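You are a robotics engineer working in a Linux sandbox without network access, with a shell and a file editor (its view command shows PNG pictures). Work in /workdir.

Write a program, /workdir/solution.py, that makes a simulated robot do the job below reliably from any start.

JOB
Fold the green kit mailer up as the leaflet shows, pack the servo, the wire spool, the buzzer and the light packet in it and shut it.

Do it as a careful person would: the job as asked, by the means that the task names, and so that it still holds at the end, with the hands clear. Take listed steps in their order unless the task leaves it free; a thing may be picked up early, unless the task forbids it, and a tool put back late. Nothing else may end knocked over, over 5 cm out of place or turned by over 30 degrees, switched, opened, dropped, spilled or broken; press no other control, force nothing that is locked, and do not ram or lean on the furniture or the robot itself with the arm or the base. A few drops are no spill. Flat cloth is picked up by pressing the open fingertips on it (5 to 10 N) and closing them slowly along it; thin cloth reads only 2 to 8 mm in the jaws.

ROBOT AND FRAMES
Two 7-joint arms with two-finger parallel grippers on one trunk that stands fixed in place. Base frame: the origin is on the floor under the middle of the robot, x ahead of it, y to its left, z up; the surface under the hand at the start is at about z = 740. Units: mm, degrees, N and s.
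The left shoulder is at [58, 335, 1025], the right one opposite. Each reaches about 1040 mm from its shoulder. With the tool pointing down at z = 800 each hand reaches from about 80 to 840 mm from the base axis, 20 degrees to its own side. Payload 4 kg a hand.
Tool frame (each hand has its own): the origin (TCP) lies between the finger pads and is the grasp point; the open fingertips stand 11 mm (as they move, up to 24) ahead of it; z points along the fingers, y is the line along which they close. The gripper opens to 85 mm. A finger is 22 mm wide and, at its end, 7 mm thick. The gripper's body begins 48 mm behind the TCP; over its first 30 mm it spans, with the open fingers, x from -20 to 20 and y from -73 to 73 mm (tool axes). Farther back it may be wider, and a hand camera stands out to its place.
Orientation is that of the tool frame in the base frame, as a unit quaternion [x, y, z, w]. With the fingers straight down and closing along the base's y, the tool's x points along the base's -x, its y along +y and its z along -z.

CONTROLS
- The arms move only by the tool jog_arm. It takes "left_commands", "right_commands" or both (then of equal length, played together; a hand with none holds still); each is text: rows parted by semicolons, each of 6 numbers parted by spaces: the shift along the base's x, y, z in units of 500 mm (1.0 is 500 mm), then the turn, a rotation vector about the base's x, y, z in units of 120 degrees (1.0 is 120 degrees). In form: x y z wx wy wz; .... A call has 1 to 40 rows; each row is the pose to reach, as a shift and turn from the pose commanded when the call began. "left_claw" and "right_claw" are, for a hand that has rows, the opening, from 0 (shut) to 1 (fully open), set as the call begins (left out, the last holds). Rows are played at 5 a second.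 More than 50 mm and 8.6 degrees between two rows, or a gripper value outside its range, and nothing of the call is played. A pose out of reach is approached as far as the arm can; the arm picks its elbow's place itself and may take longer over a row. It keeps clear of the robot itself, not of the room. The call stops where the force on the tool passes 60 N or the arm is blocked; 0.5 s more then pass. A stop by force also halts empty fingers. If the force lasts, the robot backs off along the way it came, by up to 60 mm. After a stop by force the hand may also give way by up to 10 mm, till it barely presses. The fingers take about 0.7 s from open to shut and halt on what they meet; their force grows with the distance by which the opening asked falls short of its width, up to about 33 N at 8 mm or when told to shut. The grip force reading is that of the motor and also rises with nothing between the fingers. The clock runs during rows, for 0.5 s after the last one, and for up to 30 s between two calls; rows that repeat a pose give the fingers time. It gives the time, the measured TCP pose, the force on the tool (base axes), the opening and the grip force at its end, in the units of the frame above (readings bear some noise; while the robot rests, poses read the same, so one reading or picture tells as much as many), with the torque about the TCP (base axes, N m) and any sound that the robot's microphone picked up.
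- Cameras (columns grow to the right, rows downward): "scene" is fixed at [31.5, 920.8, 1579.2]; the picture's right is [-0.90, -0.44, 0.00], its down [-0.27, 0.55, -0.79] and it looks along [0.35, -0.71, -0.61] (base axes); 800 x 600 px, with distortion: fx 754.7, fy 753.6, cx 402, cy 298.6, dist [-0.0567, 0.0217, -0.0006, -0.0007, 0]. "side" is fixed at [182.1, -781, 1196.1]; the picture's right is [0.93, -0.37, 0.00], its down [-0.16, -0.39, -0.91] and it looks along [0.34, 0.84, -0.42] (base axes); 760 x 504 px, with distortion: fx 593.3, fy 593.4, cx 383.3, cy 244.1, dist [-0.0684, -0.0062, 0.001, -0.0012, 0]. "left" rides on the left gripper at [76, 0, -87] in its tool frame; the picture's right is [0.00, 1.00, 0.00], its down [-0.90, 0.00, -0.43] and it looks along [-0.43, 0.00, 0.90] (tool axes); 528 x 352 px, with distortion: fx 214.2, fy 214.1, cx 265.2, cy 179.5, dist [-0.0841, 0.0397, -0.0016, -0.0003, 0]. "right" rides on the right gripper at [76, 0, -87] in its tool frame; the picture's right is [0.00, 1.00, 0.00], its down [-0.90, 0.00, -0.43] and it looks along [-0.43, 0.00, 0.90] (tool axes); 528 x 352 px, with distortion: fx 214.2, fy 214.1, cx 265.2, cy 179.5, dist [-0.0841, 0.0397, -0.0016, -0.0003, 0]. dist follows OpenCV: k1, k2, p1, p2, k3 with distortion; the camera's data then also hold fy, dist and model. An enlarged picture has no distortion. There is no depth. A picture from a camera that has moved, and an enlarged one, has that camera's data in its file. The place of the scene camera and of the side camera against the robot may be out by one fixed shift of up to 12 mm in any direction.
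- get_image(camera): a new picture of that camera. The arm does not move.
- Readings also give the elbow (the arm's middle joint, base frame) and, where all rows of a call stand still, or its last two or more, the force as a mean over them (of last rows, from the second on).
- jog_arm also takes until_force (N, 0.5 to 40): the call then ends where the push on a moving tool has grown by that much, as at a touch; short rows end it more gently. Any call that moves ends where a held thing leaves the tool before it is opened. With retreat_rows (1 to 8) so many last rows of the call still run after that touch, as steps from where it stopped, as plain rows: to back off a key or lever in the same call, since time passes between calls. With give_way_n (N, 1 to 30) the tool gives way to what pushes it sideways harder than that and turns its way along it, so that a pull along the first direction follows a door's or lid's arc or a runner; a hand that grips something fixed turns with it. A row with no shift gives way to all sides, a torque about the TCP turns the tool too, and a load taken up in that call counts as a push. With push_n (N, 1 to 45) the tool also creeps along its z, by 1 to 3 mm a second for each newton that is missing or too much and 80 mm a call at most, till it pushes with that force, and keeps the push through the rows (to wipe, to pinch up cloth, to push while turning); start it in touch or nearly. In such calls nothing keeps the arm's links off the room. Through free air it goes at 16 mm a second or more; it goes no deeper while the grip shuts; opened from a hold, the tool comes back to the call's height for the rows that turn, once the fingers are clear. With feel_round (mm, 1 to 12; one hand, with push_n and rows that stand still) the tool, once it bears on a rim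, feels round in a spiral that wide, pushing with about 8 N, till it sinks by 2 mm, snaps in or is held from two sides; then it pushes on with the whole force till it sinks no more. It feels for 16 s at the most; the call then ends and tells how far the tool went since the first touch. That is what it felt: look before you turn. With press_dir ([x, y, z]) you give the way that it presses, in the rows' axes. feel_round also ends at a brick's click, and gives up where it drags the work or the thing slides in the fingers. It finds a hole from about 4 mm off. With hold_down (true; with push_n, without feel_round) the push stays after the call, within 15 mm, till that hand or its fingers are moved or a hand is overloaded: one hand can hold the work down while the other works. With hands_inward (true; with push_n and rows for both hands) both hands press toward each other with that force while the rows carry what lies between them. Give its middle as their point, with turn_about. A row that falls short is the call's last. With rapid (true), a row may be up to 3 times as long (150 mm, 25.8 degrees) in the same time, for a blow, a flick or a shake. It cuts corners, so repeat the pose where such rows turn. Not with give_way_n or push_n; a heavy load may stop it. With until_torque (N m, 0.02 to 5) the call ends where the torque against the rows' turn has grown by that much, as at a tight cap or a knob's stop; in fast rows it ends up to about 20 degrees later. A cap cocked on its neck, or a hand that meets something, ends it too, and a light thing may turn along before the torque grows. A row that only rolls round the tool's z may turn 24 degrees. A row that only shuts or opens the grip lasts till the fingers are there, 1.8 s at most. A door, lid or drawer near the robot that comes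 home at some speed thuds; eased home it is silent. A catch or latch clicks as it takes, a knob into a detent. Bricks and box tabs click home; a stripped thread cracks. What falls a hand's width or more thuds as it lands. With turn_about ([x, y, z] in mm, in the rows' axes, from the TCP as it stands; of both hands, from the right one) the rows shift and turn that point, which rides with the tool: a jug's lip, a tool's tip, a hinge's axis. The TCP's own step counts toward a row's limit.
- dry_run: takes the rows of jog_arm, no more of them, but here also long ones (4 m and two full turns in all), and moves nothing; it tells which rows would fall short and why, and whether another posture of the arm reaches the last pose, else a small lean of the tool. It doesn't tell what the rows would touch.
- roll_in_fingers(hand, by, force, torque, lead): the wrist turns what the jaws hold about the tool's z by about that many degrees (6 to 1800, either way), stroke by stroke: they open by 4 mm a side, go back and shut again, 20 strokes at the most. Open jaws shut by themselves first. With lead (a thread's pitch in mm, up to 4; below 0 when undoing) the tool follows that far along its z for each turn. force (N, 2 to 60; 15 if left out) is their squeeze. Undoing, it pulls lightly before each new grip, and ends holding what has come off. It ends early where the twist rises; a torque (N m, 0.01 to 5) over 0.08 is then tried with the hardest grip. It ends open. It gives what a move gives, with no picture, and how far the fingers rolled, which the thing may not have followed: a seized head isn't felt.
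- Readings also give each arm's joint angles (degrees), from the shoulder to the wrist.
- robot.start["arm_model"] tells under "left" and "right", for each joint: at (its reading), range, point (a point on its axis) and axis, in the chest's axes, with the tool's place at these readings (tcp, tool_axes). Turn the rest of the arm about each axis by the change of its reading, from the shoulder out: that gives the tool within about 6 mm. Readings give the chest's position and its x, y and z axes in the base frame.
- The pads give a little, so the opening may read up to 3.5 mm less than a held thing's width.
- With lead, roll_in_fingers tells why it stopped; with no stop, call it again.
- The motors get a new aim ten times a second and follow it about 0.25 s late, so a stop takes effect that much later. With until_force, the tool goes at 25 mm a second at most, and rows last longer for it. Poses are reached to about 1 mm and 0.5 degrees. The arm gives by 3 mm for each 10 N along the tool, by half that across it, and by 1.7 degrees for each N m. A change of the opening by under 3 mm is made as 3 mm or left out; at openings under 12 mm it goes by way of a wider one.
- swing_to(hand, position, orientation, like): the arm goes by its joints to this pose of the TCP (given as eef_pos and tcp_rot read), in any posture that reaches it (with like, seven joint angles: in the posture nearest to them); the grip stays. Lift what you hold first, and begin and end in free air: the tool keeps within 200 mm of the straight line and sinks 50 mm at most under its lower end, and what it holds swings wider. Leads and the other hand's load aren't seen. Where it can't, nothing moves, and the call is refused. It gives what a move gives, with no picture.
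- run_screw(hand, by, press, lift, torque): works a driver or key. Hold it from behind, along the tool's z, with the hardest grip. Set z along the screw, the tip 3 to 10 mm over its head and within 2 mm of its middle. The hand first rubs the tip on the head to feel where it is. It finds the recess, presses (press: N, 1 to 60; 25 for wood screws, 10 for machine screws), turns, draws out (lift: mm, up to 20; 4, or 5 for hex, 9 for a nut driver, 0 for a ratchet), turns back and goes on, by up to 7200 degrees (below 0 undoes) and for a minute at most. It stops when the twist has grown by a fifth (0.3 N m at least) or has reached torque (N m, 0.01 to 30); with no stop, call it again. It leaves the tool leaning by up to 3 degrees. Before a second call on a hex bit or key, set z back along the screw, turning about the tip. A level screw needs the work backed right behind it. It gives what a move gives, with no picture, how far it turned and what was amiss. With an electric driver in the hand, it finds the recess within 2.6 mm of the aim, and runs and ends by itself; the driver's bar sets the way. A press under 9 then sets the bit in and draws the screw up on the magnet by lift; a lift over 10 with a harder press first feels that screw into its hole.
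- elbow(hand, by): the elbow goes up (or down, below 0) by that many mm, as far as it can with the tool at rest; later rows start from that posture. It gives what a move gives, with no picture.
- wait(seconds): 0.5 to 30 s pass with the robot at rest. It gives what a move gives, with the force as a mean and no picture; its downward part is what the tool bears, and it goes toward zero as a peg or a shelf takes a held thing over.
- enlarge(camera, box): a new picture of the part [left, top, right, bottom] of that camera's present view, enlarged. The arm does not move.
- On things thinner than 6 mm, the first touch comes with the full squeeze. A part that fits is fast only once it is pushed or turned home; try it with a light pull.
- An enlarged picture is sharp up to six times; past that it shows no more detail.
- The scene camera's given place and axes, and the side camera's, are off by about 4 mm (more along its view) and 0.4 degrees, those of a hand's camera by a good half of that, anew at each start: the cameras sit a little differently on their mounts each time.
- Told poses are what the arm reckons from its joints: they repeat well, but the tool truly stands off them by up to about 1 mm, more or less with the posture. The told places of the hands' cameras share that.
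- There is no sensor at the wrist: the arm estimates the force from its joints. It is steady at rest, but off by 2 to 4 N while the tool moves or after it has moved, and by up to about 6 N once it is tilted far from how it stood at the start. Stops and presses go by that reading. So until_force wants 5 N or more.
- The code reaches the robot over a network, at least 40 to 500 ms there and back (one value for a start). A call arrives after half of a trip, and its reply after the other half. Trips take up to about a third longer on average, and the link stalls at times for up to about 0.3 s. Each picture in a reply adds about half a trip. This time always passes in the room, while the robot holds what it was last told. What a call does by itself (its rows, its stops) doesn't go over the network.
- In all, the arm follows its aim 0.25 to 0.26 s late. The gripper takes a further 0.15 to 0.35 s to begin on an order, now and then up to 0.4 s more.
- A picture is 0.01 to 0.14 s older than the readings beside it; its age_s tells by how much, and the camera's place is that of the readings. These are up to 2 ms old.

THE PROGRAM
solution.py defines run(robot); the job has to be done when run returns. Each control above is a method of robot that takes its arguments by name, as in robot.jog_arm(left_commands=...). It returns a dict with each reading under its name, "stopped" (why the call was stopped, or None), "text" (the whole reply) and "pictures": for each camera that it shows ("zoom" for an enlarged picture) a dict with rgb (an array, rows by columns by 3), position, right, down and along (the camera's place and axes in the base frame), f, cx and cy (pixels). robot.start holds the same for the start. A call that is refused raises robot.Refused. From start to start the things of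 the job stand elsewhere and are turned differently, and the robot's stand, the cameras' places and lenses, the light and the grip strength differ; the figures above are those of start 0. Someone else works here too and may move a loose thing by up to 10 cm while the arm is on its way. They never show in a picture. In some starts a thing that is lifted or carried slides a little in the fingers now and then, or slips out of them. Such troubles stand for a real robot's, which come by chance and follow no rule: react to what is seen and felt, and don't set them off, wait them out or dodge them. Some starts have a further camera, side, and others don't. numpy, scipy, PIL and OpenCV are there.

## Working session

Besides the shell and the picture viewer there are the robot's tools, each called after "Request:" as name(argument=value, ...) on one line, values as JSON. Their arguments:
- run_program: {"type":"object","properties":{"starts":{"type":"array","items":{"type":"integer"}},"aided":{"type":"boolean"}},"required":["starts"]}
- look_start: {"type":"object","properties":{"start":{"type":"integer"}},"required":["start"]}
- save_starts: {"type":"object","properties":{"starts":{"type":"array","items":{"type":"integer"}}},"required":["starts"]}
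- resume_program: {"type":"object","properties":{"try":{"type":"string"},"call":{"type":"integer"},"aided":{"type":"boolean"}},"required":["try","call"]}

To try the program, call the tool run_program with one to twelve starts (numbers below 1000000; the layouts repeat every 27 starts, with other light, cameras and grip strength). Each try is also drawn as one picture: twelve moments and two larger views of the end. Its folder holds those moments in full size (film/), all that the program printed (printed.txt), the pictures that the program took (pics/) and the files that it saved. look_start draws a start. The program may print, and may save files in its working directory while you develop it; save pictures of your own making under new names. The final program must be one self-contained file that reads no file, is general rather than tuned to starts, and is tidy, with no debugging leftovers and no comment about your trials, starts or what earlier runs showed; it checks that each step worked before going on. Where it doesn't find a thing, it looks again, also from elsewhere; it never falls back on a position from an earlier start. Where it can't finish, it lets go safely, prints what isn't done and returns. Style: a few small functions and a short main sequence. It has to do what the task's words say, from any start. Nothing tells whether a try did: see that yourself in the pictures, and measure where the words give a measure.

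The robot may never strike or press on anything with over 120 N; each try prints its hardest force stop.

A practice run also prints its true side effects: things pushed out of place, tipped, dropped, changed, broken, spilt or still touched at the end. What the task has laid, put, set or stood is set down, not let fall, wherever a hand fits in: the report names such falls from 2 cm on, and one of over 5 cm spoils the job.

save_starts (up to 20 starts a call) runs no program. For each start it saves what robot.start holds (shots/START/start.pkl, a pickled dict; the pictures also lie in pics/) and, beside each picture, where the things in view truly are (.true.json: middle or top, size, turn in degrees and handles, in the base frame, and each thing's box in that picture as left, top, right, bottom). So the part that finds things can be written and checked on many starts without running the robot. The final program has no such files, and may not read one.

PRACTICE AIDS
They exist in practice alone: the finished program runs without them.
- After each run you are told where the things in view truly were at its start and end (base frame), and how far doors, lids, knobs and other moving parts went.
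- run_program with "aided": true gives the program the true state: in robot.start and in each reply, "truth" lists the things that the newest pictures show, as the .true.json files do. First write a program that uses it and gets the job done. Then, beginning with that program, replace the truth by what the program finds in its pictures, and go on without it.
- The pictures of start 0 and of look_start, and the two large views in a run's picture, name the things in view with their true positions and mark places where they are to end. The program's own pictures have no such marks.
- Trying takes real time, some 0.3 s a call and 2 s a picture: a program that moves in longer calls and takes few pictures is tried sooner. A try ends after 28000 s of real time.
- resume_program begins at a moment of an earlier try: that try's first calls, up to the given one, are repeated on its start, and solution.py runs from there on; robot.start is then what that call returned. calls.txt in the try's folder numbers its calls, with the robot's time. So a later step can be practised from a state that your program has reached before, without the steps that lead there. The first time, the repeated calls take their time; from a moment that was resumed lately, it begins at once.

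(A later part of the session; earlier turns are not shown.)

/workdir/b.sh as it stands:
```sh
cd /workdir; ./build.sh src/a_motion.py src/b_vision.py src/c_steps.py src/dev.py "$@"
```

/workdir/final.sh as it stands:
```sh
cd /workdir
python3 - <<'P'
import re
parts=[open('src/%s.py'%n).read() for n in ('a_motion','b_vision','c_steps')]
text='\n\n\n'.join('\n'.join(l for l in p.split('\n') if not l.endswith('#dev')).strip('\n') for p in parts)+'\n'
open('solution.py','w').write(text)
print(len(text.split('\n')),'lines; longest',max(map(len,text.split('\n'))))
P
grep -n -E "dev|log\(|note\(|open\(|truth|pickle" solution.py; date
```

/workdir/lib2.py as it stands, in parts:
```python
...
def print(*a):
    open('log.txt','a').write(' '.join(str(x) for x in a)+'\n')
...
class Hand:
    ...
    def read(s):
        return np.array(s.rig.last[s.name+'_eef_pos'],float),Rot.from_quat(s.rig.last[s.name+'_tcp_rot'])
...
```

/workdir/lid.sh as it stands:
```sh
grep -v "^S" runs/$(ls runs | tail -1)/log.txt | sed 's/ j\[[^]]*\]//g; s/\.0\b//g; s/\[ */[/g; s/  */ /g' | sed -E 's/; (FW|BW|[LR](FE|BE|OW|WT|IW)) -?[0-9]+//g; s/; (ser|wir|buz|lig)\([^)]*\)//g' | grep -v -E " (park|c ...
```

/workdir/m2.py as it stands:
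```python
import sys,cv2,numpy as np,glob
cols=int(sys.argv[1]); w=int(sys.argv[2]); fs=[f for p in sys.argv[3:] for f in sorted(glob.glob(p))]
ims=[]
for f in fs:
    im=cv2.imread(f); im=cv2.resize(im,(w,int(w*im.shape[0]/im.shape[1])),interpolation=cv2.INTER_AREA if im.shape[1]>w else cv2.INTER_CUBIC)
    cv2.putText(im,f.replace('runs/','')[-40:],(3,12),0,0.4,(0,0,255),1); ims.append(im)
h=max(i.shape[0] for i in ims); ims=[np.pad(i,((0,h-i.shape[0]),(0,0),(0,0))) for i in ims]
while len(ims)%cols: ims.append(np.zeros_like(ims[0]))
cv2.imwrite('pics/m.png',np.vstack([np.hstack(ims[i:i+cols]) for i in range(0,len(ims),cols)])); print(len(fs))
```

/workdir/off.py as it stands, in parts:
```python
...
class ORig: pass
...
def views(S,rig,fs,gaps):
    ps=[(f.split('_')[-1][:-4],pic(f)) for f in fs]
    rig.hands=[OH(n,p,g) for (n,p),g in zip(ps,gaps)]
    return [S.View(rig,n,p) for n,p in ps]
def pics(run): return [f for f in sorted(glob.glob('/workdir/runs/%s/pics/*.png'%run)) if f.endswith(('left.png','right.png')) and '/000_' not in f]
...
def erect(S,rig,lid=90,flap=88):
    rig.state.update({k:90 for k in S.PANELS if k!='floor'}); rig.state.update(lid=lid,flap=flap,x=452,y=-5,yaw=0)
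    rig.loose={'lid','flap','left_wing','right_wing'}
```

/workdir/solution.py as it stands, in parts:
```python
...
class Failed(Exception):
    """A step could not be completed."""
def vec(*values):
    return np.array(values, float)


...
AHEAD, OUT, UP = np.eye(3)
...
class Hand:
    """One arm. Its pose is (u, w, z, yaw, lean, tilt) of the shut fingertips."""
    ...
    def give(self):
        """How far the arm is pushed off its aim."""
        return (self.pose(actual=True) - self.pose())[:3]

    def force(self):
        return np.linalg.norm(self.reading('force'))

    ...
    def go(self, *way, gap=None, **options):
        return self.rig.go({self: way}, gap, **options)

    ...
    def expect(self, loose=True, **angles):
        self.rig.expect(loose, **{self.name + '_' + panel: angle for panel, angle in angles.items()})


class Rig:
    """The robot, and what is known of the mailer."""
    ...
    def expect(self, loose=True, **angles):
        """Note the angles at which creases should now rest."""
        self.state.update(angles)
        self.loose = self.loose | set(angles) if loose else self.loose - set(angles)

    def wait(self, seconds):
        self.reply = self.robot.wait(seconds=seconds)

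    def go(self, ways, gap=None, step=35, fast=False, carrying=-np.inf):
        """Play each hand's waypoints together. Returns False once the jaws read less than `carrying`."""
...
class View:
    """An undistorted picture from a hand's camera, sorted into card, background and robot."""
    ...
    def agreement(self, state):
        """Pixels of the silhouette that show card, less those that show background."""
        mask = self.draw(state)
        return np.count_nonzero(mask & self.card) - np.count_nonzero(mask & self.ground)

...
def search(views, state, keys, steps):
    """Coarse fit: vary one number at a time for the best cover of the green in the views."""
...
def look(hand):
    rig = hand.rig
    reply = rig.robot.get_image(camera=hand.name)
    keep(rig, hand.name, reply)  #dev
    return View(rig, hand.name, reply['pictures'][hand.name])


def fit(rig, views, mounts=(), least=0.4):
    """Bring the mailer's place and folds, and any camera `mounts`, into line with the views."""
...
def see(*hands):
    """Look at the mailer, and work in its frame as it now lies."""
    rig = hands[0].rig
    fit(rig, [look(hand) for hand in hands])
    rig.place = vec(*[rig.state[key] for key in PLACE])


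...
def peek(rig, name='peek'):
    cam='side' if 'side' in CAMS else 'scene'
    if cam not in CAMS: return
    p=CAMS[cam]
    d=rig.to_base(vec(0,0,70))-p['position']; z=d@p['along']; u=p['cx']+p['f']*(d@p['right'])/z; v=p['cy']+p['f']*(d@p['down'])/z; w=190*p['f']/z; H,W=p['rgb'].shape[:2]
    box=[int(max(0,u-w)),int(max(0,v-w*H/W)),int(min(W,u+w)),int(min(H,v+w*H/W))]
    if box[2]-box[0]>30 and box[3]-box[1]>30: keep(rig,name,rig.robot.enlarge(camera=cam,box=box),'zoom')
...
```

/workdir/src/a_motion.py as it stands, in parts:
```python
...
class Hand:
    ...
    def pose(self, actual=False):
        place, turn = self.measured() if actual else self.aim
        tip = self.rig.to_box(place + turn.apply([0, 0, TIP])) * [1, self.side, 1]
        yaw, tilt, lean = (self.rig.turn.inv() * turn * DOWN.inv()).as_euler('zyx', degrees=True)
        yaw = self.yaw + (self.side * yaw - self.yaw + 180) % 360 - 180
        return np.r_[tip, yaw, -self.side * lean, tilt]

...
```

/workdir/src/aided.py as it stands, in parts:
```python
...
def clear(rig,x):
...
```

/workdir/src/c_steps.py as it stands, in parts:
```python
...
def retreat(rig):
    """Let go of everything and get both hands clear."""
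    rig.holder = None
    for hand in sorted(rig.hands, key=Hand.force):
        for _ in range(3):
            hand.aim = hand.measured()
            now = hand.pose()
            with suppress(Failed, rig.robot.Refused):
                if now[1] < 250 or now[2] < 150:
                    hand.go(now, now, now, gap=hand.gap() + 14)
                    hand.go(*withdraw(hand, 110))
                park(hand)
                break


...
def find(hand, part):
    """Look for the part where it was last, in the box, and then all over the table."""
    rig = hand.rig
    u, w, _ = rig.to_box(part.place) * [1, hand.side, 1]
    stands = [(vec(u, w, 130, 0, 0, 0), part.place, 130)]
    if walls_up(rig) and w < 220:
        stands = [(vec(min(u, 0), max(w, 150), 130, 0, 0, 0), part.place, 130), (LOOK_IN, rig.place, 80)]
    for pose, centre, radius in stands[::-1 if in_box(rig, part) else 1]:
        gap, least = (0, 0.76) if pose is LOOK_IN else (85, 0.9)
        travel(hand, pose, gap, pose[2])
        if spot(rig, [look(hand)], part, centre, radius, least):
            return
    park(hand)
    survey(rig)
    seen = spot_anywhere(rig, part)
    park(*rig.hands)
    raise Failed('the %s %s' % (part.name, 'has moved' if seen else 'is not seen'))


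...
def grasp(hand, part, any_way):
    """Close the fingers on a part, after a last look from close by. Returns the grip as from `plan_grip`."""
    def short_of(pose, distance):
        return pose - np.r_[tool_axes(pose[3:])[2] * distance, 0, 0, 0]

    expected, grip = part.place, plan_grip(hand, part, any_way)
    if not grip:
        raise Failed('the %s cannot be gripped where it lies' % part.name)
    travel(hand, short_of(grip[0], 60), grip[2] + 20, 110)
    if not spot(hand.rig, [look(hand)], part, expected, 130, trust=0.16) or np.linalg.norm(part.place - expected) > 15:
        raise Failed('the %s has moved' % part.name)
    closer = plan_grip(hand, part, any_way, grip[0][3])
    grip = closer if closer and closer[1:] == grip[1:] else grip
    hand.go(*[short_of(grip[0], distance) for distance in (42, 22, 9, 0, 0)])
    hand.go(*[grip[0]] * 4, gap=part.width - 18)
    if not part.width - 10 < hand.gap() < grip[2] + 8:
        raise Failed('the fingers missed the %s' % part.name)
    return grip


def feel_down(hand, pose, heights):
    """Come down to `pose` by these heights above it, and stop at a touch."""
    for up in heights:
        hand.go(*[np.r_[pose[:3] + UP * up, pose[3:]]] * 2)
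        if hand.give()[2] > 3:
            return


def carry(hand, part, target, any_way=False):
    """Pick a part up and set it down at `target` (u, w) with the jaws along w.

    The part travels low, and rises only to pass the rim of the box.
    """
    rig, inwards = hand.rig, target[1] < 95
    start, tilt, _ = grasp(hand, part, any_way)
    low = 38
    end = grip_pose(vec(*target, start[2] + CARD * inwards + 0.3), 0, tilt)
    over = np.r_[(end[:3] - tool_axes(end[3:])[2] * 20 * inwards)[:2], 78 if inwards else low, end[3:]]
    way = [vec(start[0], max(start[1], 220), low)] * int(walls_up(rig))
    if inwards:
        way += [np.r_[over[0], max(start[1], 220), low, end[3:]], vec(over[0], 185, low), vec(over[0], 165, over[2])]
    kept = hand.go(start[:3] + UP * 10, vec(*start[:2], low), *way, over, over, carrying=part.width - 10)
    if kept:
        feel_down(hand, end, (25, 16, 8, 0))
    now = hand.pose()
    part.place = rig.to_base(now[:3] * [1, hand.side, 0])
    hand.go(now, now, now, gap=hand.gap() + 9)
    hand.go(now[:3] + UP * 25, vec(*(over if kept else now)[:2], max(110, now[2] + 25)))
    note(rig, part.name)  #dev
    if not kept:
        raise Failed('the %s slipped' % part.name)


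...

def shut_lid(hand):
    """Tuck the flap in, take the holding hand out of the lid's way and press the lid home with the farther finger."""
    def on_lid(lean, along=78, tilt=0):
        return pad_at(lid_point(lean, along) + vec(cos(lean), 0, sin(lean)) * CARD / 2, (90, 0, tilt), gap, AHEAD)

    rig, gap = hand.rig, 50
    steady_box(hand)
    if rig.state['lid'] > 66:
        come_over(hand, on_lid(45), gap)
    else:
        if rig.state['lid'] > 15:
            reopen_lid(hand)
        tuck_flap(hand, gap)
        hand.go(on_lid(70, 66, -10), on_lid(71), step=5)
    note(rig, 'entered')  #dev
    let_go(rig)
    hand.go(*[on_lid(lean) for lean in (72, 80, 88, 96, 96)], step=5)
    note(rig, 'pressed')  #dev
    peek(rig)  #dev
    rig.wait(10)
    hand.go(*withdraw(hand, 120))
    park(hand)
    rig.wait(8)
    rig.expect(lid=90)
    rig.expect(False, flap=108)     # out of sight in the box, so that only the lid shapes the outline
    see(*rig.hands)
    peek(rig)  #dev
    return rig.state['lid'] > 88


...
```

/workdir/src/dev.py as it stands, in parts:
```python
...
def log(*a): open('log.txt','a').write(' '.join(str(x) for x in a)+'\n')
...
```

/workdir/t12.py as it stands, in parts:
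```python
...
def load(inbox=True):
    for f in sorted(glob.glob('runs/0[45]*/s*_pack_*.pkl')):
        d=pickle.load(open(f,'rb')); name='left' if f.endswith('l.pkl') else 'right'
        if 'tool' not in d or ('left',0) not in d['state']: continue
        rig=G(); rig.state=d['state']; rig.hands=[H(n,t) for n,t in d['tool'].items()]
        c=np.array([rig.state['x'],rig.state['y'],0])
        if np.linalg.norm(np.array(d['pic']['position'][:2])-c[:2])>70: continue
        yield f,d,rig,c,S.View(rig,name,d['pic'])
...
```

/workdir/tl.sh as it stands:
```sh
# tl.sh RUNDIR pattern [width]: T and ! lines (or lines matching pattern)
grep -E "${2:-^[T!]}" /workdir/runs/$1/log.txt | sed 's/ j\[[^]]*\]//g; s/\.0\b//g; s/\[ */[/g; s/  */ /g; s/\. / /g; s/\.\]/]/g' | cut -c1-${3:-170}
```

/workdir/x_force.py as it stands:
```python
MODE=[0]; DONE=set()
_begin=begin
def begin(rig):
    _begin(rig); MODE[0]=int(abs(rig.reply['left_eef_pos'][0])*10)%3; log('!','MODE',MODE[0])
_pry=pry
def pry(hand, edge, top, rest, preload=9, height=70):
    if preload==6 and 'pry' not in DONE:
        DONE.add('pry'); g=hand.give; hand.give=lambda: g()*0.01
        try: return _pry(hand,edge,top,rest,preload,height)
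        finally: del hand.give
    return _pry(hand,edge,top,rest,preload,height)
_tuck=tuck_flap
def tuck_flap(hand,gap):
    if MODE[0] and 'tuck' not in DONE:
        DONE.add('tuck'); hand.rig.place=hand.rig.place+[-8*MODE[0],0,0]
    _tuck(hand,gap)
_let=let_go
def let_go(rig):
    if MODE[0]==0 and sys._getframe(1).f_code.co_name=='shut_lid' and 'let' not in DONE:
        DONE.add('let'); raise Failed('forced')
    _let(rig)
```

View /workdir/runs/066_start3/film.png

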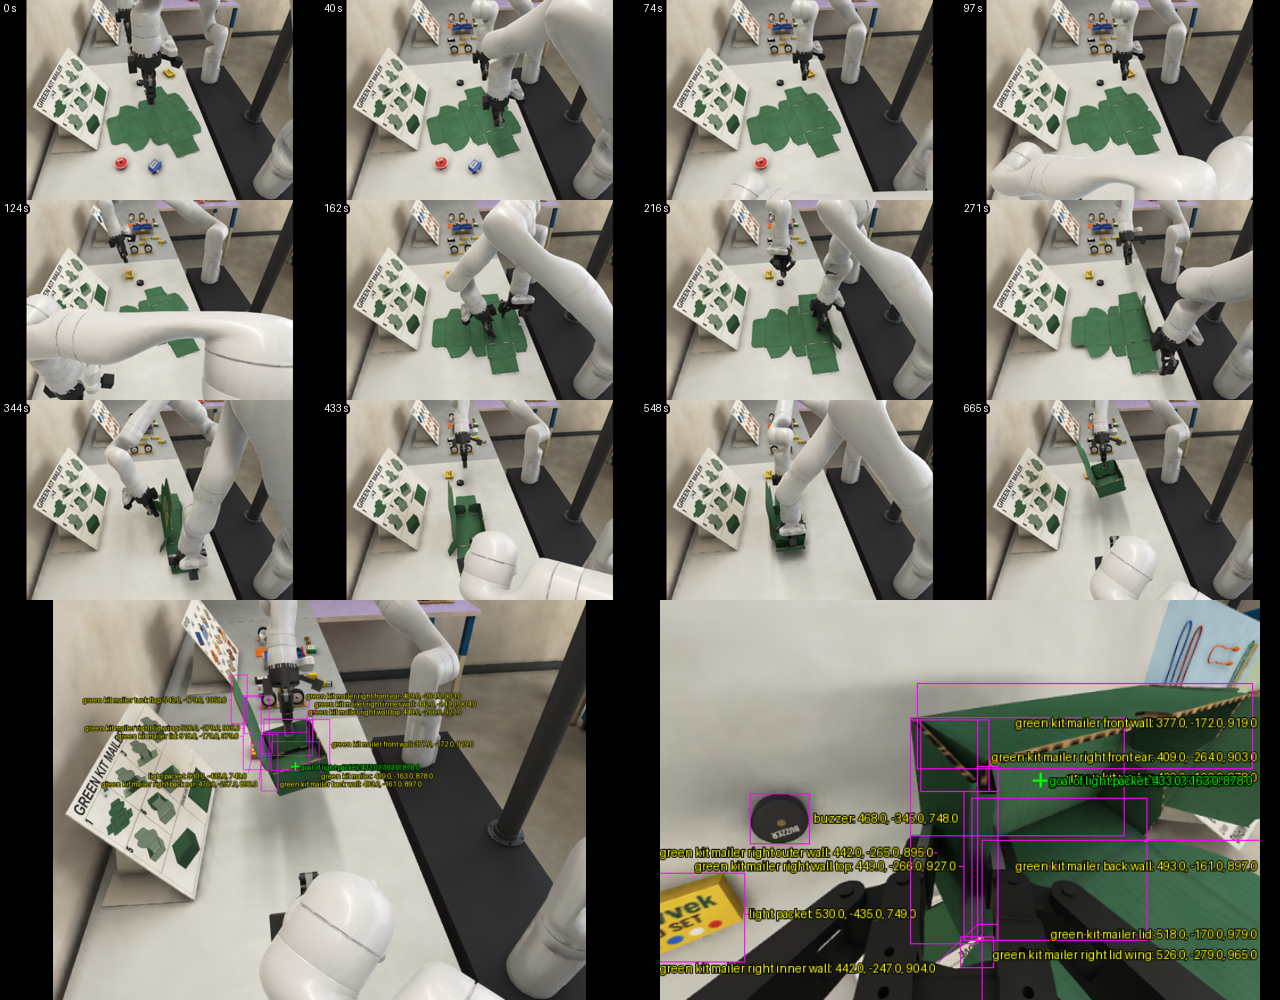

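```bash
cd /workdir && ./tl.sh 066_start5 "." 150 | awk '/move the buzzer aside/{f=1} /square the blank/{f=0} f' | head -30; echo; ./tl.sh 066_start5 "." 150 | awk '/pack the buzzer/{f=1} f' | sed -E 's/; (FW|BW|[LR](FE|BE|OW|WT|IW)) -?[0-9]+//g' | grep -v " park " | head -34; ls runs/066_start5/*.jpg | tail -32 | xargs -n1 basename | tr '\n' ' '
```

```text
S 38 call 16 move the buzzer aside
 54 travel r 210.1 127 129.9 0 -0 0 F[-1 -1 0] e[-0.2 1 -0.1] g85
P 54 s011 buz 0.98 (619 -76 0) err[1 0]
 57 travel r 211.7 126.5 60.8 0 -0 0 F[0 0 2] e[-0.6 0.5 -0.6] g62
P 57 s012 buz 0.98 (619 -76 0) err[1 0]
 59 grasp r 212 126.4 1 0 -0 0 F[-1 -2 1] e[-0.3 0.4 -0.4] g62
 61 grasp r 212.1 126.4 1.3 0 0 -0 F[-1 -2 2] e[-0.2 0.4 -0.1] g41
 64 carry r 243.3 405.1 38 0 -0 -0 F[-1 -2 0] e[-0.1 0.1 0 ] g41
 65 feel_down r 242.9 405.3 27 0 0 -0 F[1 -1 1] e[-0.4 0.3 0.3] g41
 66 feel_down r 243.4 405.3 17.9 0 0 -0 F[0 -1 2] e[0 0.3 0.2] g41
 67 feel_down r 242.9 405 9.9 0 -0 0 F[0 0 2] e[-0.4 0 0.2] g41
 68 feel_down r 243.5 404.8 1.3 0 0 -0 F[1 0 3] e[0.2 -0.2 -0.4] g41
 70 carry r 243.5 404.8 1.4 0 0 -0 F[1 0 3] e[0.2 -0.2 -0.3] g51
 71 carry r 242.9 405.3 110.4 0 0 -0 F[0 0 2] e[-0.5 0.3 0.4] g51
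T 71 buzzer : box 406 92 yaw 17; buz(243 -405 8)
 72 travel r 242.9 405.1 130.1 0 0 -0 F[0 -1 1] e[-0.5 0.1 0.1] g85
P 72 s013 buz 0.98 (651 -355 0) err[1 0]
S 72 call 31 move the light packet aside
 75 travel r 87.9 279.8 130.1 0 0 -0 F[0 -2 3] e[-0.5 0.8 0.1] g85
P 75 s014 lig 0.99 (496 -229 123) err[1 -1] 1
 81 travel r 89.2 279.3 55.9 147 -0 0 F[0 -2 1] e[-0.1 0.3 0.2] g85
P 81 s015 lig 0.98 (493 -229 123) err[-2 -1] 1
 84 grasp r 86.7 279.3 -4 147 -0 -0 F[0 -2 3] e[0.3 0.3 0.3] g85
 86 grasp r 86.7 279.3 -3.5 147 -0 -0 F[-1 -2 6] e[0.3 0.3 0.8] g69
 91 carry r 123.4 405.1 37.3 0 0 0 F[0 -2 0] e[0.1 0.1 -0.7] g69
 92 feel_down r 123.3 405.2 20.6 0 0 0 F[2 -1 1] e[-0 0.2 -0.4] g69
 93 feel_down r 123.1 405.1 11.9 0 0 0 F[1 -1 1] e[-0.2 0.1 -0.1] g69
 94 feel_down r 123.1 405.2 3.8 0 0 0 F[0 -1 1] e[-0.2 0.2 -0.2] g69
 95 feel_down r 122.8 404.7 -3.5 0 0 0 F[1 -2 2] e[-0.5 -0.3 0.5] g69
 96 carry r 123.1 405.1 -4.6 0 0 0 F[1 -2 1] e[-0.2 0.1 -0.6] g78

S 693 call 292 pack the buzzer
V 693 s054 q0.90 (453.2 -4.5 0.9) err(0.2 -1.5 -0.1) L-1 TF-0
 697 travel r 191.9 354.1 129.8 0 0 0 F[0 0 1] e[-0.5 0.5 -0.2] g85
P 697 s055 buz 0.98 (652 -355 0) err[2 0]
 699 travel r 189 354 61.9 -0 -0 -4 F[1 -1 1] e[-0.1 0.4 -0.2] g62
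P 699 s056 buz 0.98 (650 -355 0) err[0 0]
 701 grasp r 191.5 354.6 8.2 0 -1 -4 F[-2 0 10] e[0.2 1 6 ] g64
 703 grasp r 191.1 353.7 1.7 -0 -0 -4 F[1 -2 4] e[-0.2 0.1 -0.5] g25
! 703 TROUBLE pack the fingers missed the buzzer
 706 retreat r 191 353.9 1.8 -0 -0 -4 F[1 -1 2] e[0 0 0] g38
 707 retreat r 182.9 353.4 112.4 -0 -0 -4 F[0 -1 0] e[-0.2 -0.2 0.9] g38
V 710 s057 q0.87 (453.2 -4.2 0.9) err(0.2 -1.2 -0.1) L-1 TF-1
 714 travel r 191.4 354.1 129.8 0 0 0 F[-1 -1 0] e[0.2 0.2 -0.2] g85
P 714 s058 buz 0.92 (651 -401 0) err[3 -4]
 716 travel r 187.3 399.7 62 0 0 -4 F[-1 0 1] e[0 -0.2 -0.1] g62
P 716 s059 buz 0.90 (654 -402 0) err[6 -5]
 719 grasp r 194.3 400.7 2.9 0 0 -4 F[1 -1 2] e[-0.2 -0.2 0.7] g62
 721 grasp r 194.3 400.7 3 0 0 -4 F[1 -1 2] e[-0.2 -0.2 0.8] g25
! 721 TROUBLE pack the fingers missed the buzzer
 724 retreat r 194.3 400.7 3 0 0 -4 F[1 -1 2] e[0 0 0] g38
 726 retreat r 186.8 400.8 111.7 0 0 -4 F[-1 0 1] e[-0 -0.3 -1 ] g38
V 728 s060 q0.88 (452.9 -4.3 0.9) err(-0.1 -1.3 -0.1) L-1 TF-0
 732 travel r 194.6 401.2 128.6 -0 -0 -0 F[1 0 2] e[-0.4 0.4 -1.4] g85
P 732 s061 buz 0.91 (652 -403 0) err[4 -5]
 734 travel r 189.1 401 62.1 -0 -0 -4 F[1 -1 3] e[0.3 -0.7 0 ] g62
P 734 s062 buz 0.90 (654 -403 0) err[6 -5]
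 737 grasp r 195 401.3 1.9 -0 0 -4 F[2 1 2] e[0 -0.4 -0.3] g62
 739 grasp r 195 401.3 1.9 -0 0 -4 F[2 1 2] e[0 -0.4 -0.3] g25
! 739 TROUBLE pack the fingers missed the buzzer
 742 retreat r 194.5 402 2 -0 0 -4 F[2 1 2] e[-0.5 0.7 0.1] g38
 743 retreat r 186.5 402.3 112.4 -0 0 -4 F[-1 -1 1] e[-0 0.1 0.7] g38
V 746 s063 q0.84 (453.2 -3.7 1) err(0.2 -0.7 -0) L-1 TF-0
 750 travel r 193.3 402.6 129.4 0 -0 0 F[1 1 0] e[-0.7 -0 -0.6] g85
P 750 s064 buz 0.91 (652 -404 0) err[5 -4]
s040_raise_side_r.jpg s041_roll_side_r.jpg s042_roll_side_l.jpg s043_roll_side_r.jpg s044_roll_side_l.jpg s045_roll_side_l.jpg s046_pack_l.jpg s047_pack_l.jpg s048_pack_l.jpg s049_pack_l.jpg s050_pack_l.jpg s051_pack_l.jpg s052_pack_l.jpg s053_pack_l.jpg s054_pack_r.jpg s055_pack_r.jpg s056_pack_r.jpg s057_pack_r.jpg s058_pack_r.jpg s059_pack_r.jpg s060_pack_r.jpg s061_pack_r.jpg s062_pack_r.jpg s063_pack_r.jpg s064_pack_r.jpg s065_pack_r.jpg s066_pack_r.jpg s067_pack_r.jpg s068_pack_r.jpg s069_pack_r.jpg s070_pack_r.jpg s071_pack_r.jpg 
```

```bash
cd /workdir && for f in $(grep -l "missed the" runs/0[3-6]*/log.txt); do d=$(basename $(dirname $f)); echo == $d; ./tl.sh $d "." 90 | grep -m1 -B2 "missed the" | head -2; done | head -40; for s in 1 10 2 4; do echo == $s;  ./tl.sh 066_start$s "." 160 | awk '/shut the lid/{f=1} f' | sed -E 's/; (FW|BW|[LR](FE|BE|OW|WT|IW|LW)) -?[0-9]+//g; s/; (ser|wir|buz|lig)\([^)]*\)//g' | grep -v -E " (park|come_over|let_go|retreat) " | cut -c1-110 | if [ $s = 1 ]; then cat; else grep -E "^[VT!]" | grep -v shutting; fi; done
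```

```text
== 049_start30
 685 grasp l 191.6 359.2 4.1 -0 0 -17 F[0 -1 0] e[-0.5 0.4 0.4] g68
 688 grasp l 191.5 359.3 4.3 -0 0 -17 F[0 -1 0] e[-0.6 0.5 0.6] g30
== 049_start36
 816 grasp l -42.8 39.6 19.8 0 -2 -4 F[-4 0 31] e[-0.3 -0.9 14.9] g59
 817 grasp l -42.8 41.9 20.4 0 -3 -4 F[-4 4 33] e[-0.3 1.3 15.5] g57
== 049_start43
 575 grasp l 18.2 470.1 1.6 63 -15 -8 F[-1 1 1] e[-1.2 -0.8 -1 ] g74
 577 grasp l 18.9 469.9 3.1 64 -15 -8 F[0 1 3] e[-0.6 -1 0.5] g25
== 049_start52
 89 grasp r 30.6 266 0.9 -0 -0 0 F[1 0 -1] e[0.2 0 -0.5] g62
 91 grasp r 30.6 266.1 1.1 -0 -0 0 F[1 0 -1] e[0.2 0.1 -0.3] g24
== 050_start39
! 62 grasp r 148.9 319.7 5.4 -0 0 0 F[1 0 4] e[0 0 0] g23 stopped in row 4 (right hand): t
 64 grasp r 149 319.6 5 -0 0 -0 F[-1 0 10] e[0.8 -0.4 3.6] g23 l 252.7 304.9 129.6 -0 0 -0
== 050_start44
! 534 grasp l 41.7 342.9 0.9 101 -16 4 F[1 0 1] e[-1.6 -2.4 -1.7] g74
 536 grasp l 43.3 343.8 3 102 -16 4 F[2 2 4] e[-0 -1.5 0.4] g26
== 066_start5
 701 grasp r 191.5 354.6 8.2 0 -1 -4 F[-2 0 10] e[0.2 1 6 ] g64
 703 grasp r 191.1 353.7 1.7 -0 -0 -4 F[1 -2 4] e[-0.2 0.1 -0.5] g25
== 1
S 878 call 391 shut the lid
 890 tuck_flap r -8.9 -1 146.8 90 0 -1 F[-1 0 1] e[-1.3 -1 1 ] g50
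T 890 shutting : box 452 -9 yaw 0; TF 68; L 31; RL
 892 tuck_flap r -10.1 -1.5 129.5 90 0 -10 F[-2 -1 3] e[-1.3 -1.5 1.7] g50
T 892 shutting : box 452 -9 yaw 0; TF 83; L 37; RL
 893 tuck_flap r -14.2 -1.2 110.3 90 0 -15 F[-4 0 4] e[-2 -1.2 1.3] g51
T 893 shutting : box 452 -9 yaw 0; TF 89; L 47; FW
 895 tuck_flap r -14.7 -1.2 98.5 90 0 -16 F[-4 0 4] e[-1.4 -1.2 1.6] g51
T 895 shutting : box 452 -9 yaw 0; TF 92; L 54; FW
! 896 tuck_flap r -19.5 -0.8 88.8 90 0 -16 F[-1 2 0] e[0 0 0] g51 stopped in row 3 (right hand): the held thin
 897 tuck_flap r -18.7 -1.3 87.4 90 0 -16 F[-5 2 3] e[-1.6 -1.3 0.7] g51 l 1.6 122.8 30.5 -1 31 -0 F[-2 1 22] 
T 897 shutting : box 453 -9 yaw 0; TF 84; L 64; FW
 898 tuck_flap r -21.5 -1.3 77.8 90 0 -16 F[-4 0 3] e[-0.7 -1.3 1.4] g51
T 898 shutting : box 453 -9 yaw 0; TF 76; L 72; F
 900 shut_lid r -39.2 -0.1 88.2 90 0 -0 F[2 -1 1] e[2.6 -0.1 0.5] g50
T 900 entered : box 452 -9 yaw -1; TF 49; L 72; F
 906 shut_lid r -41.6 -1.5 61 90 0 -1 F[4 0 13] e[4.7 -1.5 6.8] g53
T 906 pressed : box 446 -7 yaw 0; TF 33; L 87; LF
! 918 shut_lid r -43.4 -0.5 92.2 90 -0 0 F[0 -1 -1] e[0 0 0] g50 stopped in row 3 (right hand): the held thing
 919 shut_lid r -44.4 -0.5 178 90 0 0 F[-1 0 -2] e[0.2 0.2 1 ] g50 l -10.6 255 159.8 0 35 0 F[2 0 1] e[-0.6 -0
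V 933 s082 q0.68 (436.9 -8.2 -0.5) err(-1.1 -1.2 -0.5) L91 LLW96[92] RLW93
== 10
T 916 entered : box 452 -6 yaw 1; TF 49; L 71; FW
T 922 pressed : box 451 -5 yaw 1; TF 35; L 87; LWT 
V 949 s079 q0.68 (449.2 -5.2 0.5) err(-0.8 -0.2 -0.5) L56 LLW94[91] RLW94
! 949 CHECK FAILED shut_lid
V 949 s082 q0.63 (449.3 -5.2 0.5) err(-0.7 -0.2 -0.5) L56 LLW94[91] RLW94
V 956 s083 q0.66 (449 -6.7 0.6) err(-1 -0.7 -0.4) L63[54] LLW94 RLW94
V 956 s084 q0.82 (448.9 -6.7 0.7) err(-1.1 -0.7 -0.3) L56 TF35[38] LLW94 RLW94
T 964 reopened : box 451 -6 yaw 1; TF 33
V 972 s085 q0.86 (450.2 -6.8 0.8) err(-0.8 -0.8 -0.2) L-7 TF39 LLW94 RLW98[94]
T 994 entered : box 451 -7 yaw 1; TF 104; L 67; 
T 1000 pressed : box 450 -7 yaw 1; L 91; TF 88; L
V 1027 s089 q0.88 (448.9 -5.9 0.6) err(-1.1 1.1 -0.4) L92 LLW94 RLW98
== 2
! 888 TROUBLE shut_lid the tuck flap has landed on the front wall
V 903 s081 q0.84 (451 -5.2 1.5) err(-1 0.8 0.5) L34 TF56 LLW71[90] RLW79[92]
V 908 s082 q0.87 (451.8 -5.2 1.2) err(-0.2 0.8 0.2) L34 TF59 LLW71[91] RLW79
V 908 s083 q0.88 (451.7 -5.3 1.1) err(-0.3 0.7 0.1) L34 TF60 LLW71[91] RLW79
T 916 reopened : box 452 -6 yaw 1; TF 34; L -32;
V 923 s084 q0.82 (452.8 -6 1.5) err(0.8 -0 0.5) L-7 TF47 LLW95[90] RLW78[92]
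! 943 shut_lid r -34.9 0.2 86 90 0 -4 F[-1 1 3] e[0 0 0] g50 stopped in row 4 (right hand): the held thing lef
T 945 entered : box 451 -8 yaw 0; TF 104; L 66; 
T 951 pressed : box 450 -8 yaw 0; L 91; TF 88; BW
V 977 s088 q0.84 (448.5 -7.5 -0) err(-1.5 0.5 -0) L91 LLW95[90] RLW78[92]
== 4
T 868 entered : box 454 -15 yaw 1; TF 104; L 68;
! 868 TROUBLE shut_lid forced
V 880 s081 q0.75 (450.2 -10.5 0.8) err(-1.8 -0.5 -0.2) L69 TF105 LLW94[90] RLW94[90]
V 885 s082 q0.77 (450.8 -11.9 0) err(-2.2 -0.9 -1) L70[67] TF103 LLW94[90] RLW94
T 891 entered : box 453 -12 yaw 1; L 67; TF 104;
T 899 pressed : box 451 -12 yaw 1; L 91; TF 88; R
V 924 s085 q0.77 (449.2 -12.4 0.9) err(-1.8 -0.4 -0.1) L91 LLW94[90] RLW94[90]
```

```bash
cd /workdir && python3 m2.py 2 600 $(ls runs/066_start1/*.jpg | tail -6)
```

```text
6
```

View /workdir/pics/m.png

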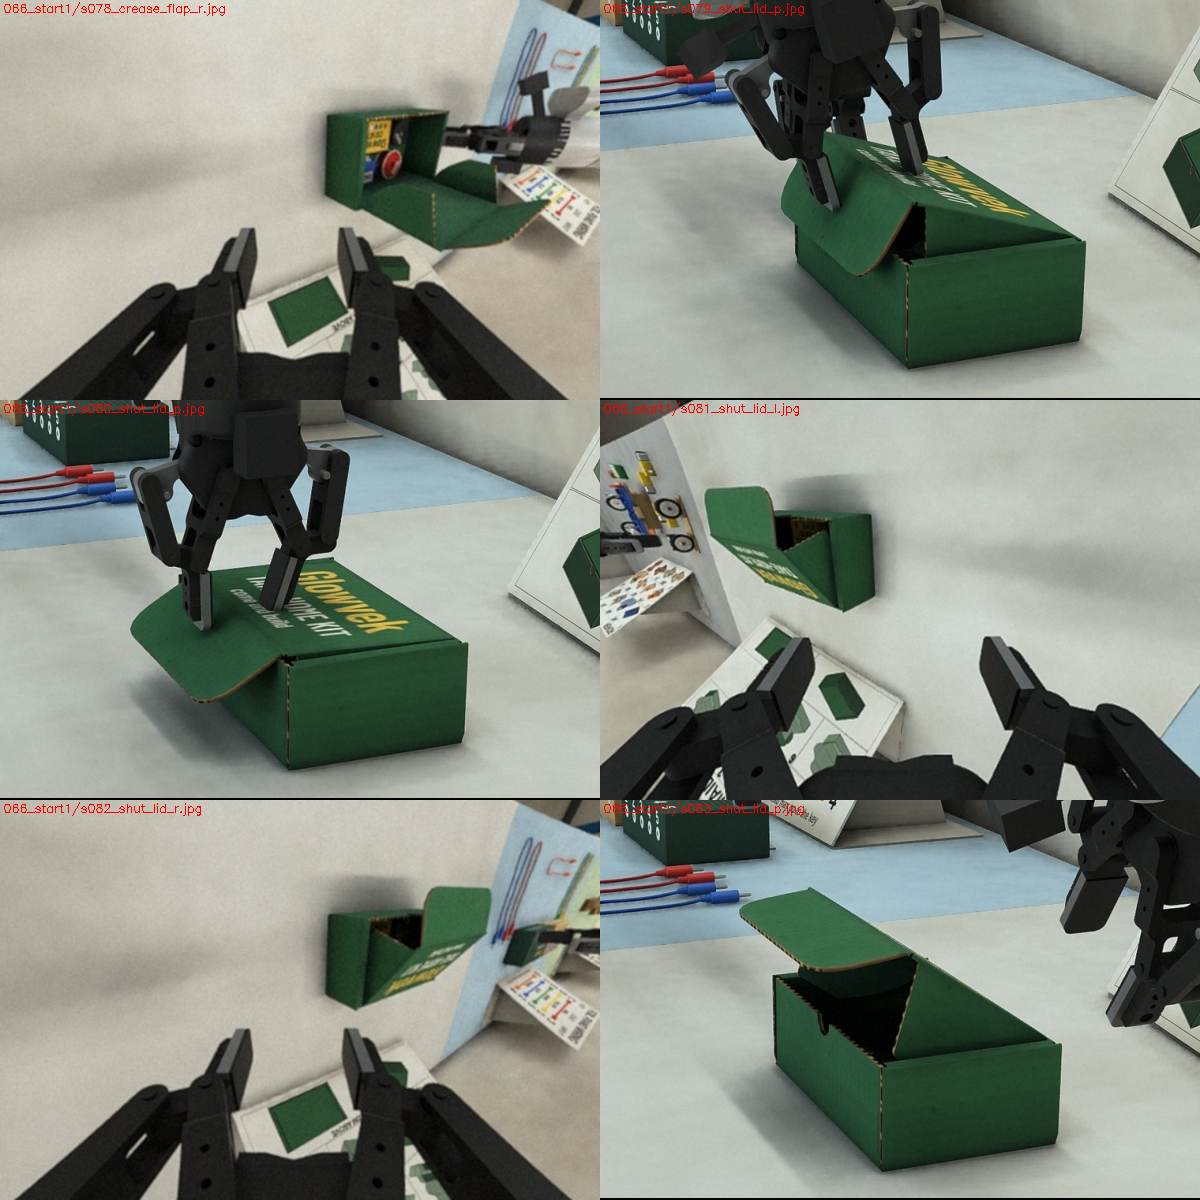

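```bash
cd /workdir && python3 - <<'P'
p='src/c_steps.py'; s=open(p).read()
def rep(old,new):
    global s
    assert s.count(old)==1,old
    s=s.replace(old,new)
rep('''    """Let go of everything and get both hands clear."""
    rig.holder = None
    for hand in sorted(rig.hands, key=Hand.force):
''','''    """Let go of everything and get both hands clear; the one that holds the mailer down goes last."""
    holder, rig.holder = rig.holder, None
    for hand in sorted(rig.hands, key=lambda hand: (hand is holder, hand.force())):
''')
rep("gap=hand.gap() + 14)","gap=hand.gap() + 24 * (hand is not holder))")
rep('''    hand.go(*[grip[0]] * 4, gap=part.width - 18)
    if not part.width - 10 < hand.gap() < grip[2] + 8:
        raise Failed('the fingers missed the %s' % part.name)
''','''    if hand.give()[2] > 3:
        hand.go(short_of(grip[0], 42))
        raise Failed('a finger came down on the %s' % part.name)
    hand.go(*[grip[0]] * 4, gap=part.width - 18)
    if hand.gap() < part.width - 10:        # it may have tumbled onto its edge
        hand.go(*[grip[0]] * 4, gap=5)
    if not (part.width - 10 < hand.gap() < grip[2] + 8 or abs(hand.gap() - part.height) < 4):
        raise Failed('the fingers missed the %s' % part.name)
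''')
rep('''    kept = hand.go(start[:3] + UP * 10, vec(*start[:2], low), *way, over, over, carrying=part.width - 10)
''','''    held = min(hand.gap(), part.width) - 8
    kept = hand.go(start[:3] + UP * 10, vec(*start[:2], low), *way, over, over, carrying=held)
''')
rep('''    rig = hand.rig
    rig.expect(flap=70)
    see(hand)
    start, flap''','''    rig = hand.rig
    start, flap''')
rep("if rig.state['lid'] > 66:","if rig.state['lid'] > 62:")
rep('''    rig.wait(8)
    rig.expect(lid=90)
    rig.expect(False, flap=108)     # out of sight in the box, so that only the lid shapes the outline
    see(*rig.hands)
    peek(rig)  #dev
    return rig.state['lid'] > 88
''','''    rig.wait(8)
    peek(rig)  #dev
    return is_shut(rig, [look(hand) for hand in rig.hands])
''')
rep('''def shut_lid(hand):
''','''def is_shut(rig, views):
    """Whether the outline is that of a shut box, and no green shows where an open lid would be."""
    rig.expect(lid=90)
    rig.expect(False, flap=108)     # out of sight in the box, so that only the lid shapes the outline
    fit(rig, views)
    if search(views, rig.state, ['lid'], [16])['lid'] < 66:
        rig.expect(lid=55, flap=40)
    return rig.state['lid'] > 88


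def shut_lid(hand):
''')
open(p,'w').write(s)
P
./final.sh; cat > t19.py <<'P'
import importlib.util,sys,numpy as np,pickle,glob,os
sp=importlib.util.spec_from_file_location('S','solution.py'); S=importlib.util.module_from_spec(sp); sp.loader.exec_module(S)
import off
from scipy.spatial.transform import Rotation as R
class H:
    def __init__(s,n,t): s.name=n; s.t=t
    def measured(s): return s.t[0],R.from_matrix(s.t[1])
    def gap(s): return s.t[2]
def mk(): 
    r=off.ORig(); r.expect=lambda loose=True,**a: S.Rig.expect(r,loose,**a); return r
def report(name,rig,V):
    ok=S.is_shut(rig,V); a=rig.state['lid']
    sc=[sum(v.agreement({**rig.state,'lid':l,'flap':108}) for v in V) for l in (91,75,59,43)]
    o='%s %s lid %.0f'%(name,ok,a)+' '+str([x-sc[0] for x in sc[1:]])
    if not ok: S.fit(rig,V); S.fit(rig,V[1:]); o+=' refit L%.0f TF%.0f'%(rig.state['lid'],rig.state['flap'])
    print(o,flush=True)
for d in sorted(glob.glob('runs/066_*')):
    fs=sorted(glob.glob(d+'/s*shut_lid_[lr].pkl'))
    for a,b in zip(fs,fs[1:]):
        if a.endswith('l.pkl') and b.endswith('r.pkl'):
            A,B=[pickle.load(open(f,'rb')) for f in (a,b)]
            rig=mk(); rig.state=dict(A['state']); rig.loose=set(A['loose']); rig.hands=[H(n,t) for n,t in A['tool'].items()]
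            report(a[5:-15],rig,[S.View(rig,'left',A['pic']),S.View(rig,'right',B['pic'])])
cal=pickle.load(open('cal.pk','rb'))
for run in cal:
    fs=off.pics(run); rig=mk(); rig.state=dict(cal[run]); off.erect(S,rig)
    report(run,rig,off.views(S,rig,fs[-2:],(85,50)))
P
python3 t19.py
```

```text
1377 lines; longest 120
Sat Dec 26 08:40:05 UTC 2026
066_start1/s081 False lid 55 [np.int64(585), np.int64(1084), np.int64(-211)] refit L56 TF41
066_start10/s078 False lid 55 [np.int64(567), np.int64(928), np.int64(-301)] refit L56 TF34
066_start10/s081 False lid 55 [np.int64(566), np.int64(931), np.int64(-302)] refit L56 TF34
066_start10/s088 True lid 92 [np.int64(-800), np.int64(-2035), np.int64(-3210)]
066_start2/s080 False lid 55 [np.int64(-302), np.int64(524), np.int64(1894)] refit L34 TF57
066_start2/s087 True lid 91 [np.int64(-868), np.int64(-2114), np.int64(-3394)]
066_start4/s080 True lid 92 [np.int64(251), np.int64(-519), np.int64(-2042)]
066_start4/s084 True lid 91 [np.int64(-821), np.int64(-2068), np.int64(-3267)]
066_start7/s080 False lid 69 [np.int64(350), np.int64(-323), np.int64(-1873)] refit L69 TF108
066_start7/s084 True lid 92 [np.int64(-823), np.int64(-2056), np.int64(-3266)]
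066_start9/s086 False lid 70 [np.int64(371), np.int64(-487), np.int64(-2029)] refit L70 TF108
066_start9/s090 True lid 95 [np.int64(-871), np.int64(-2154), np.int64(-3460)]
061_start20001 True lid 92 [np.int64(-782), np.int64(-2027), np.int64(-3331)]
061_start20002 True lid 94 [np.int64(-820), np.int64(-2106), np.int64(-3273)]
061_start20003 True lid 93 [np.int64(-842), np.int64(-2078), np.int64(-3249)]
061_start20004 True lid 93 [np.int64(-812), np.int64(-2010), np.int64(-3275)]
061_start20005 True lid 94 [np.int64(-882), np.int64(-2084), np.int64(-3390)]
061_start20006 True lid 94 [np.int64(-827), np.int64(-2115), np.int64(-3481)]
061_start20007 True lid 91 [np.int64(-826), np.int64(-2105), np.int64(-3323)]
061_start20008 True lid 101 [np.int64(-855), np.int64(-2069), np.int64(-3296)]
061_start20009 True lid 100 [np.int64(-798), np.int64(-1877), np.int64(-4801)]
061_start20010 True lid 92 [np.int64(-812), np.int64(-2068), np.int64(-3362)]
061_start20011 False lid 78 [np.int64(79), np.int64(-1281), np.int64(-2703)] refit L78 TF108
061_start20012 True lid 92 [np.int64(-799), np.int64(-2049), np.int64(-3281)]
052_start10004 True lid 92 [np.int64(-774), np.int64(-2028), np.int64(-3291)]
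052_start1001 True lid 109 [np.int64(-857), np.int64(-2136), np.int64(-3373)]
052_start11004 True lid 92 [np.int64(-888), np.int64(-2128), np.int64(-3430)]
052_start12004 True lid 94 [np.int64(-863), np.int64(-2110), np.int64(-3273)]
052_start2028 True lid 92 [np.int64(-767), np.int64(-1953), np.int64(-3263)]
052_start3029 True lid 92 [np.int64(-895), np.int64(-2183), np.int64(-3421)]
052_start4056 True lid 108 [np.int64(-801), np.int64(-2014), np.int64(-3323)]
052_start5003 False lid 55 [np.int64(570), np.int64(1073), np.int64(-264)] refit L56 TF44
052_start6030 True lid 93 [np.int64(-791), np.int64(-2051), np.int64(-3330)]
052_start7030 True lid 93 [np.int64(-823), np.int64(-2122), np.int64(-3292)]
052_start8003 True lid 92 [np.int64(-788), np.int64(-2007), np.int64(-3266)]
052_start9004 True lid 93 [np.int64(-720), np.int64(-1948), np.int64(-3230)]
```

```bash
cd /workdir && python3 - <<'P'
import re
p='src/c_steps.py'; s=open(p).read()
a=s.index('def is_shut'); b=s.index('def shut_lid')
s=s[:a]+'''def is_shut(rig, views):
    """Whether a shut lid accounts for the green in the views better than one that stands ajar."""
    shut = {'lid': 91, 'flap': 108}     # the flap is out of sight in the box
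    rig.expect(**shut)
    fit(rig, views)
    lid = search(views, {**rig.state, **shut}, ['lid'], (12, 6))['lid']
    rig.expect(lid=lid, flap=108 if lid > 62 else 40)
    return lid > 88


'''+s[b:]
open(p,'w').write(s)
P
./final.sh; sed -i 's/for l in (91,75,59,43)/for l in (91,85,79)/; s/\[x-sc\[0\] for/[int(x-sc[0]) for/' t19.py; cat >> t19.py <<'P'
P
python3 t19.py
```

```text
1377 lines; longest 120
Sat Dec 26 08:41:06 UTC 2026
066_start1/s081 False lid 61 [117, 407] refit L56 TF41
066_start10/s078 False lid 61 [61, 383] refit L56 TF35
066_start10/s081 False lid 61 [97, 390] refit L56 TF34
066_start10/s088 True lid 91 [-74, -501]
066_start2/s080 False lid 37 [-116, -276] refit L34 TF57
066_start2/s087 True lid 97 [-91, -540]
066_start4/s080 False lid 73 [39, 69] refit L70 TF102
066_start4/s084 True lid 91 [-127, -590]
066_start7/s080 False lid 73 [48, 149] refit L69 TF102
066_start7/s084 True lid 91 [-105, -553]
066_start9/s086 False lid 73 [32, 170] refit L70 TF102
066_start9/s090 True lid 91 [-112, -572]
061_start20001 True lid 91 [-95, -490]
061_start20002 True lid 97 [-97, -518]
061_start20003 True lid 91 [-85, -494]
061_start20004 True lid 91 [-103, -519]
061_start20005 True lid 91 [-139, -580]
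061_start20006 True lid 97 [-96, -529]
061_start20007 True lid 97 [-117, -534]
061_start20008 True lid 91 [-75, -526]
061_start20009 True lid 97 [-83, -489]
061_start20010 True lid 91 [-95, -537]
061_start20011 False lid 79 [55, 367] refit L78 TF105
061_start20012 True lid 91 [-100, -510]
052_start10004 True lid 103 [-85, -522]
052_start1001 True lid 103 [-127, -510]
052_start11004 True lid 103 [-152, -573]
052_start12004 True lid 91 [-94, -541]
052_start2028 True lid 91 [-99, -474]
052_start3029 True lid 91 [-123, -611]
052_start4056 True lid 91 [-106, -509]
052_start5003 False lid 61 [74, 438] refit L56 TF45
052_start6030 True lid 91 [-86, -467]
052_start7030 True lid 91 [-112, -583]
052_start8003 True lid 91 [-74, -491]
052_start9004 True lid 91 [-79, -477]
```

```bash
cd /workdir && python3 - <<'P'
import pickle
PLAN={3:[('squeezed',1)],5:[('squeezed',2),('edge',0)],1:[('overbent',1),('tuck',16)],0:[('70',1),('dragged',1)],6:[('133',1),('topped',1)],
 8:[('swept',1),('creased',1)],11:[('side',1),('swept',5)],12:[('overbent',2),('shutting',3)],13:[('switched',1),('squeezed',1)],14:[('pried',1),('swept',2),('pressed',1)]}
T={round(pickle.load(open('shots/%d/start.pkl'%s,'rb'))['left_eef_pos'][1]):v for s,v in PLAN.items()}
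print(sorted(T))
open('x_force.py','w').write('TABLE_=%r\n'%T+'''
PLAN=[]; SEEN={}
_begin=begin
def begin(rig):
    _begin(rig); PLAN.extend(TABLE_[min(TABLE_,key=lambda y:abs(y-rig.reply['left_eef_pos'][1]))]); log('!','PLAN',PLAN)
_note=note
def note(rig,name=''):
    _note(rig,name); SEEN[name]=SEEN.get(name,0)+1
    if (name,SEEN[name]) in PLAN:
        rig.go({h:[h.pose(actual=True)] for h in rig.hands})
        raise Failed('forced at '+name)
_tuck=tuck_flap
def tuck_flap(hand,gap):
    if ('tuck',16) in PLAN:
        PLAN.remove(('tuck',16)); hand.rig.place=hand.rig.place+[-16,0,0]
    _tuck(hand,gap)
_give=Hand.give
Hand.give=lambda s: _give(s)*(not (('edge',0) in PLAN and sys._getframe(1).f_code.co_name=='grasp'))
''')
P
./b.sh x_force.py
```

```text
[112, 116, 159, 177, 210, 290, 298, 316, 386, 388]
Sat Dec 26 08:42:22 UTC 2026
```

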